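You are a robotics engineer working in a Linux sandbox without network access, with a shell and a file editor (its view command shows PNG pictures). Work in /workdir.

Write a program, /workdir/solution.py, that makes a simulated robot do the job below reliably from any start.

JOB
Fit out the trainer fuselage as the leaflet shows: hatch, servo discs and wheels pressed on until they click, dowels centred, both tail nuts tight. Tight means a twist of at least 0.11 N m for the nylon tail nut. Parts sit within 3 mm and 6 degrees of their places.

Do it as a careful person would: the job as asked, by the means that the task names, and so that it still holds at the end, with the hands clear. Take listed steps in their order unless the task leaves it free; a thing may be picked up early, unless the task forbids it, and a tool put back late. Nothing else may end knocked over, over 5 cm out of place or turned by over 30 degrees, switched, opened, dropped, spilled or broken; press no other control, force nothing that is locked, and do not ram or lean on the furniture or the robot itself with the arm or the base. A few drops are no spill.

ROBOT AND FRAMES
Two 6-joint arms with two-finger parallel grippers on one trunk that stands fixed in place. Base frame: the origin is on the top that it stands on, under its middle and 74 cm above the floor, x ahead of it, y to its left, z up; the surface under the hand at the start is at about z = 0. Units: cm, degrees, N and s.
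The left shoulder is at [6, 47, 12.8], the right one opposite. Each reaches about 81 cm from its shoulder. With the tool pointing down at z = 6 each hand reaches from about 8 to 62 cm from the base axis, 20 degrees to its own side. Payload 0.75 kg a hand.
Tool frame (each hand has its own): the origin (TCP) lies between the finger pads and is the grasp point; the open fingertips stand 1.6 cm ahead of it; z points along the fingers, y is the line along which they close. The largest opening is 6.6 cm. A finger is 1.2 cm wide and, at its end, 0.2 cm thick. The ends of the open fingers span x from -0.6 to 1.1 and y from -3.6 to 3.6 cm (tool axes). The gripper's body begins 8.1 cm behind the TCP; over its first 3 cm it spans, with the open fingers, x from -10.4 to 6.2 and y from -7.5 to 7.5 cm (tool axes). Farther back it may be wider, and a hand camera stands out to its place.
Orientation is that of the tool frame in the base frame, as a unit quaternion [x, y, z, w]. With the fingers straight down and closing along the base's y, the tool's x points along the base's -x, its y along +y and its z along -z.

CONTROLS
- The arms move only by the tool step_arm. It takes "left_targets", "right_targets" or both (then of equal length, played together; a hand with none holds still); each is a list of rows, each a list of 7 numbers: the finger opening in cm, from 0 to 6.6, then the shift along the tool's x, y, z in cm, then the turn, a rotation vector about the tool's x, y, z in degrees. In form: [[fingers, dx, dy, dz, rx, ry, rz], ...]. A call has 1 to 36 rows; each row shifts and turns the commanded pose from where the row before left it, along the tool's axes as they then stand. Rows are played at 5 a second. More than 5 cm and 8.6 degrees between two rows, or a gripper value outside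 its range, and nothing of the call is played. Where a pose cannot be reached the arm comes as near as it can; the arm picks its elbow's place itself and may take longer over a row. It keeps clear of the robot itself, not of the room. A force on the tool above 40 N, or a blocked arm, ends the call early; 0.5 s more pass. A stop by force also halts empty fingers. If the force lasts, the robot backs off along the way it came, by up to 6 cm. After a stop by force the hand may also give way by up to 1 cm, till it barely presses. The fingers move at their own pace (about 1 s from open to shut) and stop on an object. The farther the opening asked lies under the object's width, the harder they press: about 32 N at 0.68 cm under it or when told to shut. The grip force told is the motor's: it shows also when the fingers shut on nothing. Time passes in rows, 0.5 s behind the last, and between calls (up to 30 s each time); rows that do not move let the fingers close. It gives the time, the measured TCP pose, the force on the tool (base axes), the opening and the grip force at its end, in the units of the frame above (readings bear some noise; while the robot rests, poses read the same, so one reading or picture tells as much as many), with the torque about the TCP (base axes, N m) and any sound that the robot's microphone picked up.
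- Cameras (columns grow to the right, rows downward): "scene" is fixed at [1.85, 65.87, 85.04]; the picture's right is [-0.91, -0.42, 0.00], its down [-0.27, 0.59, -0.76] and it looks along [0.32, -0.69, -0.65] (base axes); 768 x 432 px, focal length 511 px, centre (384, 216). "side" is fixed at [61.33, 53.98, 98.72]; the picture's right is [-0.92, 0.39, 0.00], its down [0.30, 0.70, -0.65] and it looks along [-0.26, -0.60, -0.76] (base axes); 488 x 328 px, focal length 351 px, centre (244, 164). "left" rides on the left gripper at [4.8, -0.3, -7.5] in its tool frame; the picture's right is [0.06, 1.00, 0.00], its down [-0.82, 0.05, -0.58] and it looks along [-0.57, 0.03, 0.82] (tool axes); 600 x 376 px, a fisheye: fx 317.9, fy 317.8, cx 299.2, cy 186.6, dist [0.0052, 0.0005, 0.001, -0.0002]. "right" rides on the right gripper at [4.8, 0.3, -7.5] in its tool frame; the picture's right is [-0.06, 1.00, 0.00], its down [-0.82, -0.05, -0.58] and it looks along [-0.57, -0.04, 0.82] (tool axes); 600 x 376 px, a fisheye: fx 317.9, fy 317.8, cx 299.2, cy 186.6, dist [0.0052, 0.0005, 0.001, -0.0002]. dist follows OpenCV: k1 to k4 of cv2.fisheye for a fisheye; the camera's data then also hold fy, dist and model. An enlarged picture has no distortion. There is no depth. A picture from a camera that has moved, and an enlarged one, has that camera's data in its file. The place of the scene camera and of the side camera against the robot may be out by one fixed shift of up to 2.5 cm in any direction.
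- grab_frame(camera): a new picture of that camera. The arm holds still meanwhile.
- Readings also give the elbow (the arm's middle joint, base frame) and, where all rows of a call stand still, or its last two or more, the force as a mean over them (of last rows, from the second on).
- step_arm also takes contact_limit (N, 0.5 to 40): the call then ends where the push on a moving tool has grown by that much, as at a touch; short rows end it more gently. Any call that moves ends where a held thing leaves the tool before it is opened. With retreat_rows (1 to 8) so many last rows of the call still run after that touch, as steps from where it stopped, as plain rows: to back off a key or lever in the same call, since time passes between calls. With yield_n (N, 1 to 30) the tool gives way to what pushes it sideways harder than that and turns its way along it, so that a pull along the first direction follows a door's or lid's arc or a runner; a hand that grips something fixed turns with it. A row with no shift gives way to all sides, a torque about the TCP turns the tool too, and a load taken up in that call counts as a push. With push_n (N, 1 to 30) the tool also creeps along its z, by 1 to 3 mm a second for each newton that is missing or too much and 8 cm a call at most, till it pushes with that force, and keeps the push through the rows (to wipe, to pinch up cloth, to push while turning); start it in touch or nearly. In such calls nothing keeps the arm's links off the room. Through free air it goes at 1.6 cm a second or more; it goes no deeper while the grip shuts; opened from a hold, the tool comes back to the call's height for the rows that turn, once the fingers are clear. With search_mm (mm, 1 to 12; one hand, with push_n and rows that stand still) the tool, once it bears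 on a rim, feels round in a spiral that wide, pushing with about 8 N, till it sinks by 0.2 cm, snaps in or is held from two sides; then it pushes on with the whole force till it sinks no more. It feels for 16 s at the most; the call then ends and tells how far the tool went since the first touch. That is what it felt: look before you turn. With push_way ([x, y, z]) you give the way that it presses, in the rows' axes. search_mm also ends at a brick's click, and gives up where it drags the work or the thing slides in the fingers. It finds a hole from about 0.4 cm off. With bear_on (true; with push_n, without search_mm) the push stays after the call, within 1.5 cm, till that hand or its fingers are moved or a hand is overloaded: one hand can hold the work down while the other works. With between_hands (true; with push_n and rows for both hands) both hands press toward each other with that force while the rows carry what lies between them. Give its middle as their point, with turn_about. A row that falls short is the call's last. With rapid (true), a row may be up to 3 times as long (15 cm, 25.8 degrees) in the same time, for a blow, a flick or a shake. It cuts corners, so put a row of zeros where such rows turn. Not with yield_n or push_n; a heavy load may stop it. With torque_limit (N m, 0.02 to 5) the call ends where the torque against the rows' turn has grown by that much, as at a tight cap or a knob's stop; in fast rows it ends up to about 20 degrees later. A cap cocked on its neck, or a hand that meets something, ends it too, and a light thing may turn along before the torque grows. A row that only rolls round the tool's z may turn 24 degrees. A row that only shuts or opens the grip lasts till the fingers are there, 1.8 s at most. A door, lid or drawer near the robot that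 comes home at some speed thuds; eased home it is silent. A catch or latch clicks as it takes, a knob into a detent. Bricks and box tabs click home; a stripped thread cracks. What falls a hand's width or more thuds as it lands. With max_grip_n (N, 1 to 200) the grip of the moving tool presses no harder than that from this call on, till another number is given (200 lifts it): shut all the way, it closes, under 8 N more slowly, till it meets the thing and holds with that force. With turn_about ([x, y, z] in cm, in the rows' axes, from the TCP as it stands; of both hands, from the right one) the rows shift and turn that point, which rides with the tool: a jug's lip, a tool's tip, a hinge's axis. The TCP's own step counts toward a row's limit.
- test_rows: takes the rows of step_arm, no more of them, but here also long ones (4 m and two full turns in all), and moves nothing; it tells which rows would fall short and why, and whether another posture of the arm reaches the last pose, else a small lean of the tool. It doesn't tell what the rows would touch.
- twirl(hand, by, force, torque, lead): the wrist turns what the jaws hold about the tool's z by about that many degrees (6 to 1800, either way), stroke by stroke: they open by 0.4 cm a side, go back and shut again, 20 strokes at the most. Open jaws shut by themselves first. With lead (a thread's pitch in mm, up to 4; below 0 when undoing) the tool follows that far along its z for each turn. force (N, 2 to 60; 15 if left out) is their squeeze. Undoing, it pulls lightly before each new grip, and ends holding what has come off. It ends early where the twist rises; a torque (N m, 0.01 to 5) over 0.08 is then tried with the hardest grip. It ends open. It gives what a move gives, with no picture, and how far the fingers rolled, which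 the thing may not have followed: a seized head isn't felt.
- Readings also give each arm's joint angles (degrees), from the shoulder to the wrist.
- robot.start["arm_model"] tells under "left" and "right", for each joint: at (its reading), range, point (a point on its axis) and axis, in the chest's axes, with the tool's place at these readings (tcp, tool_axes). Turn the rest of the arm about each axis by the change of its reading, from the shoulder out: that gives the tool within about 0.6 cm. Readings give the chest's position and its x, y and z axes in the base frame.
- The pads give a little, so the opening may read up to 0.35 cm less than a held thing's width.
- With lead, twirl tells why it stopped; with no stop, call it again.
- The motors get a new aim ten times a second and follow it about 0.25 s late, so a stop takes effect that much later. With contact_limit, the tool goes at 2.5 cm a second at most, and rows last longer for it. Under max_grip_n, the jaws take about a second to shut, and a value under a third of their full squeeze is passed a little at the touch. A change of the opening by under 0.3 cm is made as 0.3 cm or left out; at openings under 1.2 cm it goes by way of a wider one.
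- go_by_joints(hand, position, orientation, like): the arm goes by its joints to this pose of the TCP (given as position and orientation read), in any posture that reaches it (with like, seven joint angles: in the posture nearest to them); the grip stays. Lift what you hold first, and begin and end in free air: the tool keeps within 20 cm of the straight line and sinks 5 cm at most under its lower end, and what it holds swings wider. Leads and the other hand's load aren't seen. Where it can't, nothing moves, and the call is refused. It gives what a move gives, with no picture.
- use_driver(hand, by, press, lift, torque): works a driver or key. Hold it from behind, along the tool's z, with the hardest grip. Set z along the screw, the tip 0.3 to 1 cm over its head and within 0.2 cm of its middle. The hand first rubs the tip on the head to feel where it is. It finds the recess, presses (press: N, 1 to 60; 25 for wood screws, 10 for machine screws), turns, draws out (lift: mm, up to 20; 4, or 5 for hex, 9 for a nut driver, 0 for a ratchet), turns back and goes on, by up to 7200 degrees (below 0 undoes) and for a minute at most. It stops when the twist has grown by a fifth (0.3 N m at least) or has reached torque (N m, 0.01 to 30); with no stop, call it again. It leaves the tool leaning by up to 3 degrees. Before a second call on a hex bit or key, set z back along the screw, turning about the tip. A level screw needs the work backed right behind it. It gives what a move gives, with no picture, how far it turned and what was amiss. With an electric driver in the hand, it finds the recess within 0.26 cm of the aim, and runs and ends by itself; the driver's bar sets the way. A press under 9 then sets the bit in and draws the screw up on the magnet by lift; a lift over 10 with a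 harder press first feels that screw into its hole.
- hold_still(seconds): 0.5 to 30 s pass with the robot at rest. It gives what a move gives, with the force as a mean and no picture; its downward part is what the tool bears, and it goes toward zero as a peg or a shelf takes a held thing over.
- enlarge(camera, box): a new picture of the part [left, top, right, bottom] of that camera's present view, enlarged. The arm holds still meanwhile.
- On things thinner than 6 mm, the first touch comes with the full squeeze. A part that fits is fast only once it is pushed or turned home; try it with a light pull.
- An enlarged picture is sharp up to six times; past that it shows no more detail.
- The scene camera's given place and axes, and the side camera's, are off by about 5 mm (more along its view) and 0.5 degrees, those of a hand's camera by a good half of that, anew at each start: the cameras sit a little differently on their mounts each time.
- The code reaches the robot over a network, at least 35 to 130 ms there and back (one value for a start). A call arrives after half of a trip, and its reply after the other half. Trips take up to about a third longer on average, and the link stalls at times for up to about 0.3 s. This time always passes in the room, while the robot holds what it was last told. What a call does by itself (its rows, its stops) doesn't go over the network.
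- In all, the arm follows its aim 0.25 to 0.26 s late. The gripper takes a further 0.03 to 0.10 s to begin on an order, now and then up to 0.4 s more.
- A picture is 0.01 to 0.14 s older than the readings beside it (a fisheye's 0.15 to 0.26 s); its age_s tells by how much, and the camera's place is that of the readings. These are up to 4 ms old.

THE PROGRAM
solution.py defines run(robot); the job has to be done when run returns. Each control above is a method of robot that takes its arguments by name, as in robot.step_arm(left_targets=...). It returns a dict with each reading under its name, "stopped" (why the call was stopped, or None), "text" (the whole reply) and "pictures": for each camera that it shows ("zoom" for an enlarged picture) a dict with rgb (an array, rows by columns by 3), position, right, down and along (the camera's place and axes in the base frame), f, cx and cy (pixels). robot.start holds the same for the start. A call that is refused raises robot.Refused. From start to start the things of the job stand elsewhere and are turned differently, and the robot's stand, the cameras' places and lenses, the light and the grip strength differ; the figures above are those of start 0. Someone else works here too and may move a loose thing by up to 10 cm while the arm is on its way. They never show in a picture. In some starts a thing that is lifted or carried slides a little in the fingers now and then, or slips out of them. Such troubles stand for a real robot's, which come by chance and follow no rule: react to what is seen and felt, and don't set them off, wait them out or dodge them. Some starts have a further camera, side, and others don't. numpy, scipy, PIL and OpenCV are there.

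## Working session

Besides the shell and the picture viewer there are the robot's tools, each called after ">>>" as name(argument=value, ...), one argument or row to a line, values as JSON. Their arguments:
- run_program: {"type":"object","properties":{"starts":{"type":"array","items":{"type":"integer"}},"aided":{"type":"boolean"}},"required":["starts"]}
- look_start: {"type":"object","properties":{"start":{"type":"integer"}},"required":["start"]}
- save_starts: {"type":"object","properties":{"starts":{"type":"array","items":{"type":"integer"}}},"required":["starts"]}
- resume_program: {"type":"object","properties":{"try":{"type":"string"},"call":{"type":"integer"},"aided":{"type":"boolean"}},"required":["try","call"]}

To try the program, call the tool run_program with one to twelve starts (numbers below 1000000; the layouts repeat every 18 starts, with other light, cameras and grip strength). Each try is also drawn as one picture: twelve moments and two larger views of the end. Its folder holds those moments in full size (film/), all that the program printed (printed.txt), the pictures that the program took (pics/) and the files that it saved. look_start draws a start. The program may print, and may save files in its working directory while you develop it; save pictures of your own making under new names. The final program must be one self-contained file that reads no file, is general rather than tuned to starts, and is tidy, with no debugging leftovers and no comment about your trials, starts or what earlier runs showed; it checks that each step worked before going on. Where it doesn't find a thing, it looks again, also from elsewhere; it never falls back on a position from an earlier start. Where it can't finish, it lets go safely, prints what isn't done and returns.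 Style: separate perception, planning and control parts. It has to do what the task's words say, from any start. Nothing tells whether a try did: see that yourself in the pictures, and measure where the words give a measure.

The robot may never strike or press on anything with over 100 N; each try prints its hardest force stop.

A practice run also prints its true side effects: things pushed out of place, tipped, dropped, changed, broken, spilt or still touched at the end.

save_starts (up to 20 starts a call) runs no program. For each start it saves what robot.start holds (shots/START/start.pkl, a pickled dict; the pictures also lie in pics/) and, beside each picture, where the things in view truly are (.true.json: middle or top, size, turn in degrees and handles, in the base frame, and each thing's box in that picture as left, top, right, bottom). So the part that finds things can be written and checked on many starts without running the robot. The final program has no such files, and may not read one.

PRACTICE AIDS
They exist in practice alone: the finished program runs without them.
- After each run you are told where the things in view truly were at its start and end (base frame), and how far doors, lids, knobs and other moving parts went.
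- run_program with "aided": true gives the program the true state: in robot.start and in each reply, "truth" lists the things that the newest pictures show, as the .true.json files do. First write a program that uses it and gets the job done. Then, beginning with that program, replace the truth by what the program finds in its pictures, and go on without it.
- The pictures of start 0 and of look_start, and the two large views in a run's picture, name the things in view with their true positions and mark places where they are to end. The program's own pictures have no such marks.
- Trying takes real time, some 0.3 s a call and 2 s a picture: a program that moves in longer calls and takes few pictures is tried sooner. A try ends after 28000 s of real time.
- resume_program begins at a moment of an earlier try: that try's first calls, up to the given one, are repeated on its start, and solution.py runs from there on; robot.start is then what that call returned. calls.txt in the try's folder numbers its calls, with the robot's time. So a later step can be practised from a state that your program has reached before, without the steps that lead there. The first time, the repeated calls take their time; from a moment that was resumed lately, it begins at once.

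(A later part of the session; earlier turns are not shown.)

```bash
cd /workdir; cat dev/resight.py; cat /tmp/t6.py; cat dev/show.py; cat src/54_plan.py
```

```text
exec(open('/workdir/dev/state.py').read())
def resight(L,n,job):
    s=[l for l in L if l['kind']=='sight'][n]; cal=job.calibration
    cal.state,cal.covariance=s['state'].copy(),s['covariance'].copy()
    data={**s['data'],'rgb':cv2.imdecode(s['data']['rgb'],1)}
    cal.postures[s['side']]=cal.arms[s['side']].solve(Picture(data).camera@inverse(cal.drawn_mounts[s['side']]))
    return Sight(cal,s['side'],data,s['opening'])
def job_before(L,i):
    c=[l for l in L[:i] if l['kind']=='checkpoint'][-1]
    job=job_at([c],c['name'])
    for t in job.scene.loose+job.scene.fitted: pass
    return job
exec(open('/workdir/dev/resight.py').read())
L=load(sys.argv[1]); job=job_at(L,'right wheel'); job.scene.mistakes=[]
plan=job.planner.choose([t for t in job.scene.loose if t.kind is WHEEL],SEATS[16])
hand=job.hands[plan.side]; hand.load,hand.hold,hand.opening=plan.thing,inverse(plan.grip.tool),5.32
print(plan.side,plan.cost,plan.seat.name)
for k in range(4):
    t=time.time(); m=Mounting(job,hand,plan); print(round(time.time()-t,1),np.degrees(np.array(list(m.leans.values()))).round(0).tolist())
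for k in range(5): print(np.array(list(m.draft_course()[1].values())))
exec(open('/workdir/dev/common.py').read())
KN={k.name:k for k in [FUSELAGE,*KIT]}
def load(r):
    d=sorted(glob.glob(f'/workdir/runs/{r}*'),key=len)[0]; return pickle.load(open(d+'/log.pkl','rb'))
def pic(L,n):
    s=[l for l in L if l['kind']=='sight'][n]; return Picture({**s['data'],'rgb':cv2.imdecode(s['data']['rgb'],1)})
def overlay(L,n,gamma=0.8):
    p=pic(L,n); s=[l for l in L if l['kind']=='sight'][n]; img=(255*(p.rgb/255.)**gamma).astype(np.uint8)
    for l in L:
        if l['kind']=='fit' and l['sight']==n:
            sol=KN[l['name']].solids if l['name'] in KN else finger_shape(s['opening'])
            img=draw(p,placed(sol,l['pose']),img=img,count=300,col=(255,0,255) if l['name']!='fuselage' else (0,255,0))
    img=np.ascontiguousarray(img[::-1,::-1]); cv2.putText(img,str(n),(5,20),0,.7,(255,255,0),2); return img
def text(L,a=0,b=9999):
    for i,l in enumerate(L):
        if not a<=i<b: continue
        by='/'.join(l.get('by','').split('/')[-3:])
        if l['kind']=='play':
            r=l['reply']; s=l['side']; T=l['tool']
            print(i,f"t{r['t']} {s[0]} {by} n{l['n']}",l['options'] or '','tip',apply(T,[.3,0,1.6]),'lag',l['joints']-l['aim'],''.join('-+'[int(w>0)] for w in l['ways']),'F',np.array(r[s+'_force']),f"o{r[s+'_gripper_width']}",r['stopped'] or '',r.get('heard') or '')
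        elif l['kind']=='fit':
            d=inverse(l['guess'])@l['pose']; c=KN[l['name']].centre if l['name'] in KN and l['name']!='fuselage' else inverse(l['guess'])[:3,:]@[0,0,12,1]
            print(i,f"  fit s{l['sight']} {l['name']} q{l['quality']:.2f} n{l['count']} s{l['surprise']:.1f} d",apply(d,c)-c,np.degrees(turn_vector(d)))
        elif l['kind']=='send': print(i,f"t{l['t']} send",'cmd',(l['aim']-l['lag'])[:3],'aim',l['aim'][:3],'err',l['joints']-l['aim'],''.join('-+'[int(w>0)] for w in l['ways']),'bias',l['bias'][:3],'tip',apply(l['tool'],[.3,0,1.6]))
        elif l['kind']=='checkpoint': print(i,'==',l['name'],'call',l['call'])
        elif l['kind']=='call': print(i,l['name'],l['args'],l['reply']['text'][:l['reply']['text'].find('t: ')][:400],l['reply'].get('heard'))
        elif l['kind']=='homed': print(i,'  homed',l['miss'])
        elif l['kind']=='print': print(i,'>>',l['text'][:200])
if __name__=='__main__':
    L=load(sys.argv[1])
    if len(sys.argv)>2 and sys.argv[2]=='p': 
        ns=list(map(int,sys.argv[3:])); sheet([overlay(L,n) for n in ns],'/workdir/v/a.png',3 if len(ns)!=4 else 2,1 if len(ns)<=6 else .8,rot=False)
    else: text(L,*map(int,sys.argv[2:]))


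# ======================================================================================================
# PLANNING: grasps, views and routes
# ======================================================================================================
PARKED = {"left": np.array([0, -28, 104, 0, 100, 0.0]), "right": np.array([15, -28, 104, 0, 100, 0.0])}
SKINS = {kind: skin(kind.solids, 0.4 + kind.radius / 15) for kind in KIT}


class Trouble(Exception):
    """Something did not go as planned."""


class Stopped(Trouble):
    """The robot ended a move early."""


class OutOfReach(Trouble):
    def __init__(self):
        super().__init__("out of reach")


class Plan:
    """A hand and a grip, with the poses that the part is deemed to have where it lies and where it goes."""

    def __init__(self, cost, side, grip, thing, lying, seat, seated):
        self.cost, self.side, self.grip = cost, side, grip
        self.thing, self.lying, self.seat, self.seated = thing, lying, seat, seated

    def pick(self, back=0.0):
        return self.lying @ self.grip.onset @ shift(z=-back)

    def put(self):
        return self.seated @ self.grip.tool


def approach_distance(kind, grip):
    """How far the tool has to draw back for its fingertips to be well clear of the part."""
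    points = apply(inverse(grip.onset), SKINS[kind][:, :3])
    return 1.6 - points[np.abs(points[:, 0]) < 2, 2].min() + grip.headroom


def touching_distance(room, tool, balls, way):
    """How far back along a way a tool has to be for it only just to touch something."""
    back = 4.0
    for step in 2 * 0.5 ** np.arange(8):
        back += step if room.gap(moved_balls(pose(-back * way) @ tool, balls), 0.1) <= 0 else -step
    return back


class Planner:
    def __init__(self, calibration, scene):
        self.calibration, self.scene, self.setbacks = calibration, scene, []

    def trunk(self, margin=0.0):
        """The robot's mast and the feet of its arms."""
        rods = [((0, 0), 5.8, 9), ((0, 0), 2.6, 110)]
        rods += [(arm.shoulder[:2], *size) for arm in self.calibration.arms.values() for size in ((11.3, 7.5), (8.5, 15))]
        return placed([rod(radius + margin, "z", centre, (0, top + margin), "black", sides=16) for centre, radius, top in rods],
                      inverse(self.calibration.fuselage))

    def room(self, without=None, table=0.0, stands=True):
        """Everything in the way; the table may be deemed lower."""
        return Room(placed(BENCH[:1], shift(z=table)) + BENCH[1:] + FUSELAGE.solids + self.scene.solids(without, stands) + self.trunk())

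    def slack(self, side, tools):
        """Degrees left to the joints' limits; the elbow's nearness to the end wall counts as such a limit."""
        arm, joints = self.calibration.arms[side], self.calibration.joints(side, tools)
        way, raised = np.radians(joints[..., 0] - heading(self.calibration.fuselage)), np.radians(joints[..., 1])
        reach = np.minimum(*[(30 * np.sin(raised) + ahead * np.cos(raised)) * np.cos(way) for ahead in (0, 6)])
        room = apply(inverse(self.calibration.fuselage), arm.shoulder)[0] + reach - 2 * np.abs(np.sin(way)) - 4.2 - END_WALL
        return np.fmin(arm.slack(joints), 3 + 8 * (room - 0.3))

    def costs(self, room, stations, openings, least):
        """For each hand the cost of each row of tool poses, by their nearness to joint limits, things and setbacks."""
        slack = {side: self.slack(side, stations).min(-1) for side in SIDES}
        tightness, trunk = np.full(len(stations), np.inf), Room(self.trunk(1.5))
        for index in np.nonzero(np.maximum(*slack.values()) > 3)[0]:
            gap = 1.0
            for tool in stations[index]:
                gap = room.hand_gap(tool, openings[index], gap) if gap > least else gap
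            if gap > least:
                tightness[index] = 3 * (1 - gap) ** 3 + 6 * trunk.hand_gap(stations[index, 0], openings[index], 0) ** 2
        costs = {side: tightness + np.where(s > 3, (np.maximum(28 - s, 0) / 11) ** 2, np.inf) for side, s in slack.items()}
        for side, tool in self.setbacks:
            costs[side] += 3 * np.exp(-np.sum(((stations[:, 0] - tool) * [2, 2, 2, 0.25]) ** 2, axis=(1, 2)))
        return costs

    def grip_costs(self, kind, where, room, stations, opening, least):
        """For each hand and grip, the cost and the best of the poses that the part may be deemed to have."""
        poses, grips = where @ likenesses(kind), GRIPS[kind]
        tools = np.array([stations(like, grip) for grip in grips for like in poses])
        costs = self.costs(room, tools, np.repeat([opening(grip) for grip in grips], len(poses)), least)
        steep = np.degrees(np.arccos(np.clip(-tools[:, 0, 2, 2], -1, 1))) / 90
        costs = {side: (cost + steep ** 2).reshape(len(grips), -1) for side, cost in costs.items()}
        return {side: (cost.min(1), poses[cost.argmin(1)]) for side, cost in costs.items()}

    def pick_costs(self, thing, where):
        backs = {grip: approach_distance(thing.kind, grip) for grip in GRIPS[thing.kind]}
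        stations = lambda like, grip: [*(like @ grip.onset @ shift(z=-back) for back in (0, 1.5, backs[grip])),
                                       shift(z=1.6 * grip.headroom - 1) @ like @ grip.onset]
        return self.grip_costs(thing.kind, where, self.room(thing, table=-0.8), stations, lambda grip: grip.open, 0.1)

    def seat_costs(self, seat):
        if seat in AXLES:
            entry = lambda like, grip: [seat.before(seat.depth) @ like @ grip.tool]
            costs = self.grip_costs(WHEEL, seat.pose, self.room(), entry, lambda grip: grip.width, -0.6)
            hub_free = [grip.width > WHEEL_RADIUS for grip in GRIPS[WHEEL]]
            return {side: (np.where(hub_free, cost, np.inf), poses) for side, (cost, poses) in costs.items()}
        stations = lambda like, grip: [*(seat.before(before) @ like @ grip.tool for before in (seat.short, seat.depth, seat.clear)),
                                       seat.before(seat.short) @ like @ grip.tool @ shift(z=-2.5)]
        return self.grip_costs(seat.kind, seat.pose, self.room(table=-0.8), stations, lambda grip: grip.loose, -0.12)

    @staticmethod
    def join(thing, picks, seat, seats):
        """The best way to take a thing to a seat with one grip."""
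        plans = [Plan(picks[side][0][n] + seats[side][0][n] + grip.cost, side, grip, thing, picks[side][1][n], seat, seats[side][1][n])
                 for side in SIDES for n, grip in enumerate(GRIPS[thing.kind]) if not (grip in RIGHTING_GRIPS and seat in SEATS)]
        return min(plans, key=lambda plan: plan.cost)

    def choose(self, things, seat):
        """The best plan for one of these things; it may take the thing to another spot for a new grip first."""
        seats, picks = self.seat_costs(seat), {thing: self.pick_costs(thing, thing.pose) for thing in things}
        best = min((self.join(thing, picks[thing], seat, seats) for thing in things), key=lambda plan: plan.cost)
        if best.cost > 9:
            thing = min(things, key=lambda t: min(cost.min() for cost, _ in picks[t].values()))
            best = self.relay(thing, seat, best.cost - 3) or best
            if best.cost > 13 and thing.kind is SERVO and thing.pose[2, 2] < 0.5:
                best = self.turn_round(thing) or best
        return best if np.isfinite(best.cost) else None

    def turn_round(self, servo):
        """A plan to lay a servo that is on its side somewhere else, where it is more easily stood up."""
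        rest = max(SERVO.rests, key=lambda rest: rest[2, :3] @ servo.pose[2, :3])
        return next(filter(None, (self.relay(servo, spot, most, rest) for most in (20, 40) for spot in self.free_spots(servo, 3))), None)

    def relay(self, thing, seat, least=np.inf, rest=np.eye(4)):
        """A plan to move a thing to a spot from which it is easily taken to its seat."""
        picks, seats, best = self.pick_costs(thing, thing.pose), self.seat_costs(seat), None
        enough = 2.5 + sum(min(cost.min() for cost, _ in costs.values()) for costs in (picks, seats))
        for spot in self.free_spots(thing, 30, rest):
            first = self.join(thing, picks, spot, self.seat_costs(spot))
            if first.cost < least:
                total = first.cost + self.join(thing, self.pick_costs(thing, spot.pose), seat, seats).cost
                if total < least:
                    best, least = first, total
            if least < enough:
                break
        return best

    def covered(self, seat):
        """The loose things that will be hard to get at once a seat above them is filled."""
        roof = Room(placed(seat.kind.solids, shift(z=-seat.pose[2, 3]) @ seat.pose))
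        return [thing for thing in self.scene.loose
                if thing.kind is not seat.kind and roof.gap(moved_balls(thing.pose, SKINS[thing.kind]), 6) < 6]

    def free_spots(self, thing, count, rest=np.eye(4)):
        """Places on the table or, for a thing that comes on a stand, those that others like it have left."""
        if thing.kind.stand:
            return [Seat.spot(thing.kind, trace.pose) for trace in self.scene.traces
                    if trace.kind is thing.kind and not any(trace.overlaps(other) for other in self.scene.loose)]
        room, spots = self.room(thing, table=-9), []
        for number, (x, y, turn) in enumerate(RANDOM.uniform((-35, 11, -70), (10, 32, 70), (20 * count, 3))):
            spot, gap = Seat.spot(thing.kind, shift(x, y) @ spin("z", turn) @ rest), 3 if number < 10 * count else 1.5
            if len(spots) < count and room.gap(moved_balls(spot.pose, SKINS[thing.kind]), gap) >= gap:
                spots.append(spot)
        return spots

    def nudge(self, thing, seat):
        """How the right hand's shut fingertips can swing one end of the tailplane a step round on its stand, to where there
        is room to grip it: their first and last poses, and the pose that the tailplane is then due to have."""
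        seats, room, plate = self.seat_costs(seat), self.room(thing), Room(thing.solids())
        swung = lambda end, distance: (thing.pose @ shift(y=-end * RIB_Y) @ spin("z", -end * np.degrees(distance / (RIB_Y + 10)))
                                       @ shift(y=end * RIB_Y))
        steady = lambda where: all(self.scene.on_stand(Thing(thing.kind, where @ shift(x))) for x in (-1.9, 0.8))
        options = [(self.join(thing, self.pick_costs(thing, swung(end, distance)), seat, seats).cost + 0.5 * abs(distance), end, distance)
                   for end in (1, -1) for distance in (-3.6, -2.6, -1.6, 1.6, 2.6, 3.6, 4.6) if steady(swung(end, distance))]
        for cost, end, distance in sorted(options):
            way, step, stations = np.sign(distance) * thing.pose[:3, 0], min(abs(distance), 2.2), []
            for poke in POKES:
                tool = thing.pose @ shift(y=10 * end) @ poke.tool
                touch = pose(-touching_distance(plate, tool, hand_balls(0), way) * way) @ tool
                stations.append([pose(move) @ touch for move in (-0.35 * way, step * way + 0.15 * UP, 3 * UP - 0.35 * way)])
            costs = self.costs(room, np.array(stations), np.zeros(len(POKES)), 0.2)["right"] + [poke.cost for poke in POKES]
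            if np.isfinite(cost + costs.min()):
                return *stations[costs.argmin()][:2], swung(end, np.sign(distance) * step)
        raise Trouble("it lies where no hand can get at it")

    def swings(self, nut, seat):
        """Clockwise strokes that there is room for round a nut, the best first: the hand, its tool poses, and which of
        these is best to come in by."""
        room, found = self.room(nut), []
        for side, grip in itertools.product(SIDES, map(nut_grip, range(-60, 61, 5))):
            tools = np.array([shift(z=0.1) @ seat.pose @ spin("z", -yaw) @ grip.tool for yaw in range(0, 360, 5)])
            joints = self.calibration.joints(side, tools)
            smooth = np.abs(joints - np.roll(joints, 1, 0)).max(1) < 14
            free = [fine and room.hand_gap(tool, NUT_OPENING, 0.3) > 0.2 for tool, fine in zip(tools, smooth & (self.slack(side, tools) > 4))]
            counts = [min(np.argmin(np.roll(free, -first)), 25) for first in range(len(tools))]
            if max(counts) > 4:
                found.append((max(counts) - 3 * grip.cost, side, np.roll(tools, -np.argmax(counts), 0)[:max(counts)]))
        for _, side, tools in sorted(found, key=lambda option: -option[0]):
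            slacks = self.slack(side, tools @ shift(z=-2.5))
            yield side, tools, np.argmax([min(slack / 20, room.hand_gap(tool, NUT_OPENING, 1)) for tool, slack in zip(tools, slacks)])

    def margin(self, room, side, tool, opening):
        """How far the hand is from things or, by a like measure, from the arm's limits."""
        reach = min(0.55, (self.slack(side, tool) + 8) / 45)
        return room.gap(moved_balls(tool, FINE_BODY_BALLS), room.gap(moved_balls(tool, hand_balls(opening, FINE_FINGER_BALLS)), reach))

    def poise(self, room, side, tool, point, opening, like, spread):
        """Turns a tool about one of its points, no more than is needed to give it room. The search begins with turns
        of about `spread` degrees from the pose `like`."""
        leaning = lambda turn: tool @ pose(point) @ pose(turn=turn_matrix(np.radians(turn))) @ pose(-point)
        cost = lambda turn: np.sum((turn / (60, 50, 40)) ** 2) - self.margin(room, side, leaning(turn), opening)
        turns = np.degrees(turn_vector(inverse(tool) @ like)) + spread * RANDOM.normal(size=(8 * spread ** 2, 3))
        turn = min(turns, key=cost)
        for size in (2, -1):
            simplex = turn + size * np.vstack([np.zeros(3), turn_matrix(RANDOM.normal(size=3))])
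            turn = minimize(cost, turn, method="Nelder-Mead", options=dict(initial_simplex=simplex, xatol=0.15, fatol=0.01)).x
        return leaning(turn)

    def view(self, point, distance, sides=SIDES):
        """A hand and a tool pose whose camera looks down on a point."""
        room, options = self.room(), []
        for side in sides:
            outward = point - apply(inverse(self.calibration.fuselage), self.calibration.arms[side].shoulder)
            for yaw, tilt, share in itertools.product((0, -45, 45, -90, 90), range(-10, 51, 10), (1, 0.8)):
                turn = spin("z", np.degrees(np.arctan2(outward[1], outward[0])) + yaw) @ spin("y", 180 - tilt)
                tool = pose(point) @ turn @ shift(-4.8, 0, 7.5 - share * distance)
                slack = self.slack(side, tool)
                if slack > 5:
                    options.append(((tilt / 30) ** 2 + abs(yaw) / 90 + 4 * (1 - share) + 5 / slack, side, tool))
        for _, side, tool in sorted(options, key=lambda option: option[0]):
            if self.gap(room, side, self.calibration.joints(side, tool), hand_balls(MAX_OPENING), 2.5) >= 2.5:
                return side, tool
        raise Trouble("no view of that place")

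    def gap(self, room, side, joints, balls, most):
        links = self.calibration.links(side, joints)
        most = room.gap(moved_balls(links[-1], balls), most)
        return room.gap(arm_balls(links), room.gap(moved_balls(links[-1], BODY_BALLS), most))

    def freest(self, room, side, start, ways, balls):
        """The first of these ways from pose to pose that takes the hand no nearer to things, or else the best of them."""
        now, ranks = min(self.gap(room, side, self.calibration.joints(side, start), balls, 1) - 0.1, 0.6), []
        for way in ways:
            poses = [blend(first, last, share) for first, last in zip([start, *way], way) for share in (0.25, 0.5, 0.75, 1)]
            path = self.calibration.joints(side, np.array(poses))
            if self.calibration.arms[side].slack(path).min() > -4:
                ranks.append((min(self.gap(room, side, joints, balls, now) for joints in path), way))
                if ranks[-1][0] >= now:
                    return way
        return max(ranks, key=lambda rank: rank[0], default=(0, [start]))[1]

    def lift(self, side, tool, balls, thing):
        """Straight up or, from under something, a little way up and then out to a side."""
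        ways = [[(0, 0, 3.5)], [(0, 0, 2.5)], [(0, 0, 1.5)]]
        ways[2:2] = [[(0, 0, 0.7), (x, y, 0.8), (x, y, 3)] for x, y, _ in circling(UP, np.repeat([1.5, 3], 8), 45)]
        return self.freest(self.room(thing, -9, False), side, tool, [[pose(move) @ tool for move in way] for way in ways], balls)

    def withdrawal(self, side, tool, balls, distance):
        ways = [[goal] for share in (1, 0.6, 0.3) for goal in (tool @ shift(z=-share * distance), shift(z=share * distance) @ tool)]
        return self.freest(self.room(), side, tool, ways, balls)

    def route(self, side, start, goal, balls, without=None):
        """Joint readings from start to goal by a few corners; the margin to things grows from both ends."""
        room, arm = self.room(without), self.calibration.arms[side]
        ends = [(joints, self.gap(room, side, joints, balls, 3)) for joints in (start, goal)]

        def free(first, last, margin):
            count = int(arm.sweep(first, last) / 1.2) + 2
            for joints in np.linspace(first, last, count)[np.argsort(np.arange(count) * 0.618 % 1)]:
                wanted = min(margin, *(gap - 0.15 + 0.08 * margin * arm.sweep(joints, end) for end, gap in ends))
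                if self.gap(room, side, joints, balls, wanted) < wanted - 1e-6:
                    return False
            return True

        def branches(path, margin):
            end = path[-1]
            moves = [np.array([0, -lift, fold * lift, 0, (1 - fold) * lift * level, 0])
                     for lift in (5, 10, 17, 25, 35) for fold, level in ((0, 0), (0.5, 0), (0, 1))]
            moves += list(RANDOM.normal((0, -12, 0, 0, 0, 0), (9, 8, 12, 8, 12, 12), (70, 6)) * np.linspace(1, 0.2, 70)[:, None])
            found = (path + [end + move] for move in moves
                     if arm.slack(end + move) > min(3, arm.slack(end)) and free(end, end + move, margin))
            return list(itertools.islice(found, 12))

        trees = [[start]], [[goal]]
        for margin, afresh in ((2.5, True), (1.5, True), (0.8, True), (0.3, True), (0.3, False), (0.3, False)):
            if afresh and free(start, goal, margin):
                return [start, goal]
            trees = [tree[:1] + [longer for path in (tree[:1] if afresh else tree[-3:]) for longer in branches(path, margin)]
                     for tree in trees]
            pairs = sorted(itertools.product(*trees), key=lambda p: sum(map(arm.sweep, p[0] + p[1][::-1], p[0][1:] + p[1][::-1])))
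            for first, last in pairs[::1 + len(pairs) // 300]:
                if free(first[-1], last[-1], margin):
                    return first + last[::-1]
        raise Trouble("no free route")
```

```bash
cd /workdir; diff v/src_041/65_insert.py src/65_insert.py; diff v/src_041/54_plan.py src/54_plan.py | head -80; ls runs/044_start72; ls runs/044_start72/film
```

```text
236,238c236,238
<     def lay_course(self):
<         """Finds the turn of the hand at some places along the axle's line, and the best of them to come down at."""
<         tool, merits, self.course_hold = self.plan.put() @ spin("y", 6), {}, self.hand.hold
---
>     def draft_course(self):
>         """The turn of the hand at some places along the axle's line, and the room that it has there."""
>         tool, leans, margins = self.plan.put() @ spin("y", 6), {}, {}
241,246c241,253
<             margin = self.job.planner.margin(self.room, self.hand.side, tool, self.hand.opening + 0.15)
<             footing = self.room.gap(moved_balls(self.seat.before(before) @ self.seat.pose, SKINS[WHEEL]), 0.1)
<             self.leans[before] = turn_vector(inverse(self.plan.put()) @ tool)
<             merits[before] = min(margin, 0.4) + footing - 0.02 * abs(before - 3.6)
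<             print("lean", before, np.degrees(turn_vector(inverse(self.plan.put()) @ tool)), margin, footing)  # DBG
<         self.clear = max((2.5, 3.8, 5.2), key=merits.get)
---
>             leans[before] = turn_vector(inverse(self.plan.put()) @ tool)
>             margins[before] = min(0.4, self.job.planner.margin(self.room, self.hand.side, tool, self.hand.opening + 0.15))
>         return leans, margins
> 
>     def lay_course(self):
>         """Drafts courses till one is clear of everything, and finds the best place on it to come down at."""
>         drafts, tightest, self.course_hold = [], lambda draft: min(draft[1].values()), self.hand.hold
>         while len(drafts) < 6 and not any(tightest(draft) > 0.03 for draft in drafts):
>             drafts.append(self.draft_course())
>         self.leans, margins = max(drafts, key=tightest)
>         footing = lambda before: self.room.gap(moved_balls(self.seat.before(before) @ self.seat.pose, SKINS[WHEEL]), 0.1)
>         self.clear = max((2.5, 3.8, 5.2), key=lambda before: margins[before] + footing(before) - 0.02 * abs(before - 3.6))
>         print("course", self.clear, np.array(list(margins.values())))  # DBG
118c118
<                  for side in SIDES for n, grip in enumerate(GRIPS[thing.kind])]
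---
>                  for side in SIDES for n, grip in enumerate(GRIPS[thing.kind]) if not (grip in RIGHTING_GRIPS and seat in SEATS)]
127a128,129
>             if best.cost > 13 and thing.kind is SERVO and thing.pose[2, 2] < 0.5:
>                 best = self.turn_round(thing) or best
130c132,137
<     def relay(self, thing, seat, least=np.inf):
---
>     def turn_round(self, servo):
>         """A plan to lay a servo that is on its side somewhere else, where it is more easily stood up."""
>         rest = max(SERVO.rests, key=lambda rest: rest[2, :3] @ servo.pose[2, :3])
>         return next(filter(None, (self.relay(servo, spot, most, rest) for most in (20, 40) for spot in self.free_spots(servo, 3))), None)
> 
>     def relay(self, thing, seat, least=np.inf, rest=np.eye(4)):
134c141
<         for spot in self.free_spots(thing, 30):
---
>         for spot in self.free_spots(thing, 30, rest):
150c157
<     def free_spots(self, thing, count):
---
>     def free_spots(self, thing, count, rest=np.eye(4)):
157c164
<             spot, gap = Seat.spot(thing.kind, shift(x, y) @ spin("z", turn)), 3 if number < 10 * count else 1.5
---
>             spot, gap = Seat.spot(thing.kind, shift(x, y) @ spin("z", turn) @ rest), 3 if number < 10 * count else 1.5
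165c172
<         seats, room, plate, stands = self.seat_costs(seat), self.room(thing), Room(thing.solids()), Room(self.scene.stands)
---
>         seats, room, plate = self.seat_costs(seat), self.room(thing), Room(thing.solids())
168c175
<         steady = lambda where: all(stands.gap(moved_balls(where, np.array([[x, 0, -1.65, 0]])), 1) < 0 for x in (-1.5, 0.8))
---
>         steady = lambda where: all(self.scene.on_stand(Thing(thing.kind, where @ shift(x))) for x in (-1.9, 0.8))
calls.txt
film
film.png
log.pkl
pics
printed.txt
solution.py
00_0s.png
01_43s.png
02_130s.png
03_188s.png
04_270s.png
05_418s.png
06_586s.png
07_912s.png
08_1072s.png
09_1258s.png
10_1547s.png
11_1756s.png
```

```bash
cd /workdir; python dev/show.py 044_start72 1373 1445 | cut -c1-230; python dev/show.py 044_start72 p 137 138 140 141 143 147
```

```text
1373 >> course 5.2 [0.15 0.15 0.16 0.17 0.17 0.25 0.38]
1374 t1299.9 r go/travel/follow n17  tip [ -9.39 -15.1    7.95] lag [ 0.24  1.23  0.13  0.2   0.37 -0.03] -+--++ F [-10.7  -8.7  -1.3] o5.31  
1376   fit s137 wheel q0.95 n360 s0.2 d [ 0.   -0.01  0.01] [0.3  0.29 0.09]
1377 >> held 0.95 [ 0.01 -0.   -0.01 -0.3  -0.3  -0.03]
1378   fit s137 fuselage q0.53 n86 s2.3 d [-0.   -0.08 -0.14] [-0.07  0.05  0.08]
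1379 t1305.4 r come_near/trace/follow n12  tip [ -9.39 -15.02   4.34] lag [-0.37  0.86  0.78  0.09  0.03 -0.38] ++--++ F [-10.9  -9.3  -0.8] o5.31  
1380 >> down [ 0.14 -0.03 -0.03] [-10.9, -9.3, -0.8]
1381 t1306.3 send cmd [38.22 59.27 25.5 ] aim [38.29 59.96 26.43] err [ 0.22 -0.46  1.12 -0.77 -1.    0.39] -+-+++ bias [-0.27  0.09 -0.15] tip [ -9.39 -13.7    4.19]
1382 t1307.2 send cmd [37.55 60.21 22.66] aim [37.78 60.58 24.36] err [ 0.25 -0.04  0.52  0.11 -0.57  0.06] -+-++- bias [-0.11 -0.23  0.64] tip [ -9.23 -13.01   4.24]
1383 t1308.0 send cmd [36.79 60.43 21.76] aim [37.28 60.76 23.97] err [-0.11  0.35 -0.99 -0.01  0.57 -0.01] -+-++- bias [ 0.14 -0.27  1.15] tip [ -9.78 -12.73   4.46]
1385   fit s138 wheel q0.94 n354 s0.3 d [0.   0.01 0.01] [-0.36  0.36 -0.07]
1386 >> held 0.94 [-0.01 -0.   -0.   -0.35  0.36  0.13]
1387   fit s138 fuselage q0.80 n378 s2.2 d [0.01 0.04 0.13] [ 0.09 -0.13  0.04]
1388 t1309.0 send cmd [36.36 60.33 22.16] aim [36.76 60.9  23.67] err [ 0.02  0.31 -0.85 -0.27  0.79 -0.48] -+-++- bias [ 0.07 -0.02  0.46] tip [ -9.83 -12.27   4.15]
1389 t1309.9 send cmd [38.54 57.32 26.34] aim [38.28 59.75 26.56] err [ 0.17 -0.09  0.3   0.52  0.07 -0.2 ] +-+--- bias [0.08 0.13 0.04] tip [ -9.2  -13.31   4.11]
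1390 t1310.7 send cmd [37.22 59.73 23.17] aim [37.76 60.4  24.49] err [ 0.13 -0.2  -0.3  -0.23  0.09 -0.06] -+-++- bias [0.19 0.07 0.25] tip [ -9.42 -13.2    4.84]
1391 t1311.5 send cmd [36.59 60.11 23.04] aim [37.25 60.58 24.05] err [-0.15  0.34 -0.29 -0.2   0.21  0.16] -+-++- bias [ 0.32 -0.13 -0.05] tip [ -9.92 -12.74   4.06]
1393   fit s139 wheel q0.94 n351 s0.2 d [ 0.  0. -0.] [-0.02  0.3  -0.03]
1394 >> held 0.94 [-0.   -0.01  0.   -0.29  0.02  0.08]
1395   fit s139 fuselage q0.81 n385 s1.2 d [-0.04 -0.01  0.  ] [ 0.04 -0.01 -0.03]
1396 t1312.5 send cmd [36.18 60.17 22.91] aim [36.74 60.87 23.71] err [-0.32 -0.01  0.56  0.19 -0.68 -0.58] -+-++- bias [ 0.21  0.1  -0.25] tip [ -9.91 -12.51   3.79]
1397 t1313.4 send cmd [38.54 57.36 26.32] aim [38.25 59.76 26.52] err [0.2  0.11 0.27 0.54 0.72 0.13] +-+--- bias [0.05 0.1  0.03] tip [ -9.32 -13.09   3.83]
1398 t1314.2 send cmd [37.2 59.6 23.2] aim [37.73 60.38 24.48] err [ 0.12  0.1  -0.73 -0.15  0.15 -0.21] -+-++- bias [0.19 0.18 0.22] tip [ -9.35 -13.24   4.78]
1399 t1315.0 send cmd [36.57 59.68 23.54] aim [37.22 60.56 24.08] err [ 0.01 -0.02  0.79 -0.09 -1.09 -0.18] -+-++- bias [ 0.31  0.28 -0.52] tip [ -9.63 -12.74   3.92]
1401   fit s140 wheel q0.93 n349 s0.2 d [-0.  0.  0.] [-0.01  0.32 -0.  ]
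1402 >> held 0.93 [-0.    0.   -0.   -0.31  0.01  0.06]
1403   fit s140 fuselage q0.79 n394 s4.1 d [-0.11  0.02 -0.1 ] [ 0.07  0.08 -0.08]
1404 t1316.1 send cmd [36.05 59.76 23.25] aim [36.71 60.62 24.33] err [-0.35  0.01  0.18 -0.11 -0.16 -0.18] -+-++- bias [0.32 0.26 0.04] tip [-10.06 -12.54   3.95]
1405 t1316.9 send cmd [35.63 59.72 23.22] aim [36.12 60.58 24.39] err [-0.3   0.41 -0.61 -0.41  0.62  0.42] -+-++- bias [0.14 0.27 0.13] tip [-10.13 -12.11   3.87]
1406 >> right wheel try 0 miss [-0.43 -0.08 -0.14]
1407 t1317.7 send cmd [35.07 60.09 22.5 ] aim [35.55 60.95 23.67] err [-0.33  0.1  -0.43 -1.19  0.12  1.26] -+-++- bias [0.14 0.27 0.13] tip [-10.22 -12.05   4.11]
1408 t1320.5 r wiggle/wiggle/push n11  tip [-10.21 -12.06   4.06] lag [-1.82  1.73  1.41 -0.65 -0.65  0.02] +-+--+ F [ 8.2  0.9 -2.6] o5.31  
1409 t1321.3 send cmd [34.84 60.2  22.29] aim [35.33 61.07 23.45] err [-0.39 -0.22 -0.58 -1.33  0.09  1.25] -+-++- bias [0.14 0.27 0.13] tip [-10.24 -12.06   4.55]
1410 >> wiggled [-0.57 -0.02  0.56]
1411 t1322.3 send cmd [38.41 57.03 26.63] aim [38.21 59.6  26.93] err [ 0.2  -0.28  0.39  0.48  0.54  0.34] +-+--+ bias [0.14 0.27 0.13] tip [ -9.28 -13.18   4.22]
1412 t1323.1 send cmd [37.07 59.45 23.53] aim [37.69 60.12 25.  ] err [ 0.22 -0.56  0.3  -0.51 -0.42  0.12] -+-++- bias [0.28 0.07 0.4 ] tip [ -9.37 -13.24   5.  ]
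1413 t1323.9 send cmd [36.34 60.19 22.94] aim [37.19 60.3  24.69] err [-0.15  1.3  -2.35 -0.14  1.48 -0.01] -+-++- bias [ 0.51 -0.49  0.69] tip [ -9.89 -12.75   4.12]
1415   fit s141 wheel q0.91 n343 s1.3 d [-0.01  0.02 -0.03] [ 3.17 -0.13  0.15]
1416 >> held 0.91 [ 0.01  0.01  0.02  0.12 -3.17 -0.07]
1417   fit s141 fuselage q0.79 n385 s1.2 d [0.01 0.02 0.02] [ 0.04 -0.04 -0.02]
1418 t1325.0 send cmd [35.97 59.4  24.44] aim [36.71 60.42 24.54] err [-0.4   0.95 -0.96  0.15  0.3  -0.7 ] -+-++- bias [ 0.4   0.42 -0.95] tip [-10.03 -12.53   3.62]
1419 t1325.8 send cmd [38.36 56.66 27.97] aim [38.22 59.38 27.19] err [0.25 0.05 0.78 0.46 0.12 0.05] +-+--- bias [ 0.2   0.42 -0.95] tip [ -9.29 -13.1    3.72]
1420 t1326.7 send cmd [36.99 58.88 24.59] aim [37.7  59.93 25.25] err [ 0.18 -0.56  1.59 -0.07 -1.24  0.05] -+-++- bias [ 0.37  0.46 -0.41] tip [ -9.39 -13.05   4.3 ]
1421 t1327.5 send cmd [36.3  59.61 22.64] aim [37.19 60.11 24.88] err [-0.19  0.2  -1.28 -0.34  0.78 -0.05] -+-++- bias [ 0.55 -0.1   1.19] tip [ -9.94 -12.87   4.86]
1423   fit s142 wheel q0.92 n353 s0.1 d [-0.  0. -0.] [0.13 0.07 0.05]
1424 >> held 0.92 [ 0.    0.    0.   -0.07 -0.13 -0.03]
1425   fit s142 fuselage q0.79 n361 s1.3 d [-0.   -0.01  0.03] [ 0.03 -0.03  0.  ]
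1426 t1328.5 send cmd [35.93 59.85 23.02] aim [36.69 60.48 24.37] err [-0.5   0.4  -0.99  0.15  0.56 -0.66] -+-++- bias [0.42 0.04 0.29] tip [-10.12 -12.6    4.24]
1427 t1329.4 send cmd [38.38 56.9  27.05] aim [38.21 59.44 27.03] err [ 0.22 -0.35  1.13  0.43 -0.15  0.25] +-+--- bias [ 0.17  0.24 -0.2 ] tip [ -9.29 -13.15   3.99]
1428 t1330.2 send cmd [37.02 59.41 23.42] aim [37.68 60.   25.08] err [ 0.04 -0.25 -0.08 -0.05 -0.6  -0.34] -+-++- bias [ 0.32 -0.01  0.59] tip [ -9.34 -13.34   4.95]
1429 t1331.0 send cmd [36.48 59.85 23.14] aim [37.18 60.18 24.7 ] err [-0.21  0.34 -0.64 -0.13  0.41 -0.33] -+-++- bias [ 0.36 -0.26  0.5 ] tip [ -9.96 -12.77   4.33]
1431   fit s143 wheel q0.91 n348 s0.0 d [-0. -0. -0.] [ 0.01 -0.09  0.  ]
1432 >> held 0.91 [ 0.    0.    0.    0.09 -0.01 -0.01]
1433   fit s143 fuselage q0.81 n376 s1.2 d [ 0.02 -0.   -0.03] [ 0.02 -0.04 -0.03]
1434 t1332.0 send cmd [36.14 59.94 23.22] aim [36.69 60.51 24.33] err [-0.15  0.55 -0.95 -0.23  0.74 -0.32] -+-++- bias [ 0.21 -0.02  0.05] tip [ -9.98 -12.37   4.03]
1435 t1332.9 send cmd [35.62 59.65 23.73] aim [36.09 60.5  24.36] err [-0.27  0.59  0.55 -0.29 -0.64  0.64] -+-++- bias [ 0.13  0.26 -0.42] tip [-10.06 -12.09   3.16]
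1436 >> right wheel try 1 miss [-0.33 -0.08 -0.94]
1437 t1333.7 send cmd [35.06 60.04 23.  ] aim [35.53 60.89 23.62] err [-0.32  0.01  1.15 -1.13 -1.2   1.28] -+-++- bias [ 0.13  0.26 -0.42] tip [-10.23 -12.01   3.43]
1438 t1336.5 r wiggle/wiggle/push n11  tip [-10.16 -12.05   3.58] lag [-1.78  2.37  0.62 -0.75 -0.31 -0.04] +-+--+ F [13.7  6.5 -2.2] o5.28  
1439 t1337.3 send cmd [34.83 60.16 22.8 ] aim [35.3  61.01 23.42] err [-0.21  0.36  0.01 -1.37 -0.61  1.48] -+-++- bias [ 0.13  0.26 -0.42] tip [-10.13 -11.91   3.67]
1440 >> wiggled [-0.43  0.1  -0.4 ]
1441 t1338.3 send cmd [38.41 56.92 27.23] aim [38.2  59.47 26.98] err [ 0.25  0.25 -0.26  0.18  0.38  0.14] +-+--+ bias [ 0.13  0.26 -0.42] tip [ -9.23 -13.32   4.14]
1442 t1339.1 send cmd [37.03 59.   24.57] aim [37.68 60.03 25.03] err [ 0.17 -0.24  1.13 -0.01 -0.89  0.23] -+-++- bias [ 0.31  0.43 -0.6 ] tip [ -9.39 -13.02   4.21]
1443 t1339.9 send cmd [36.35 59.43 23.08] aim [37.18 60.21 24.66] err [-0.27  0.5  -1.75 -0.27  1.29  0.08] -+-++- bias [0.48 0.19 0.53] tip [-10.05 -12.84   4.76]
```

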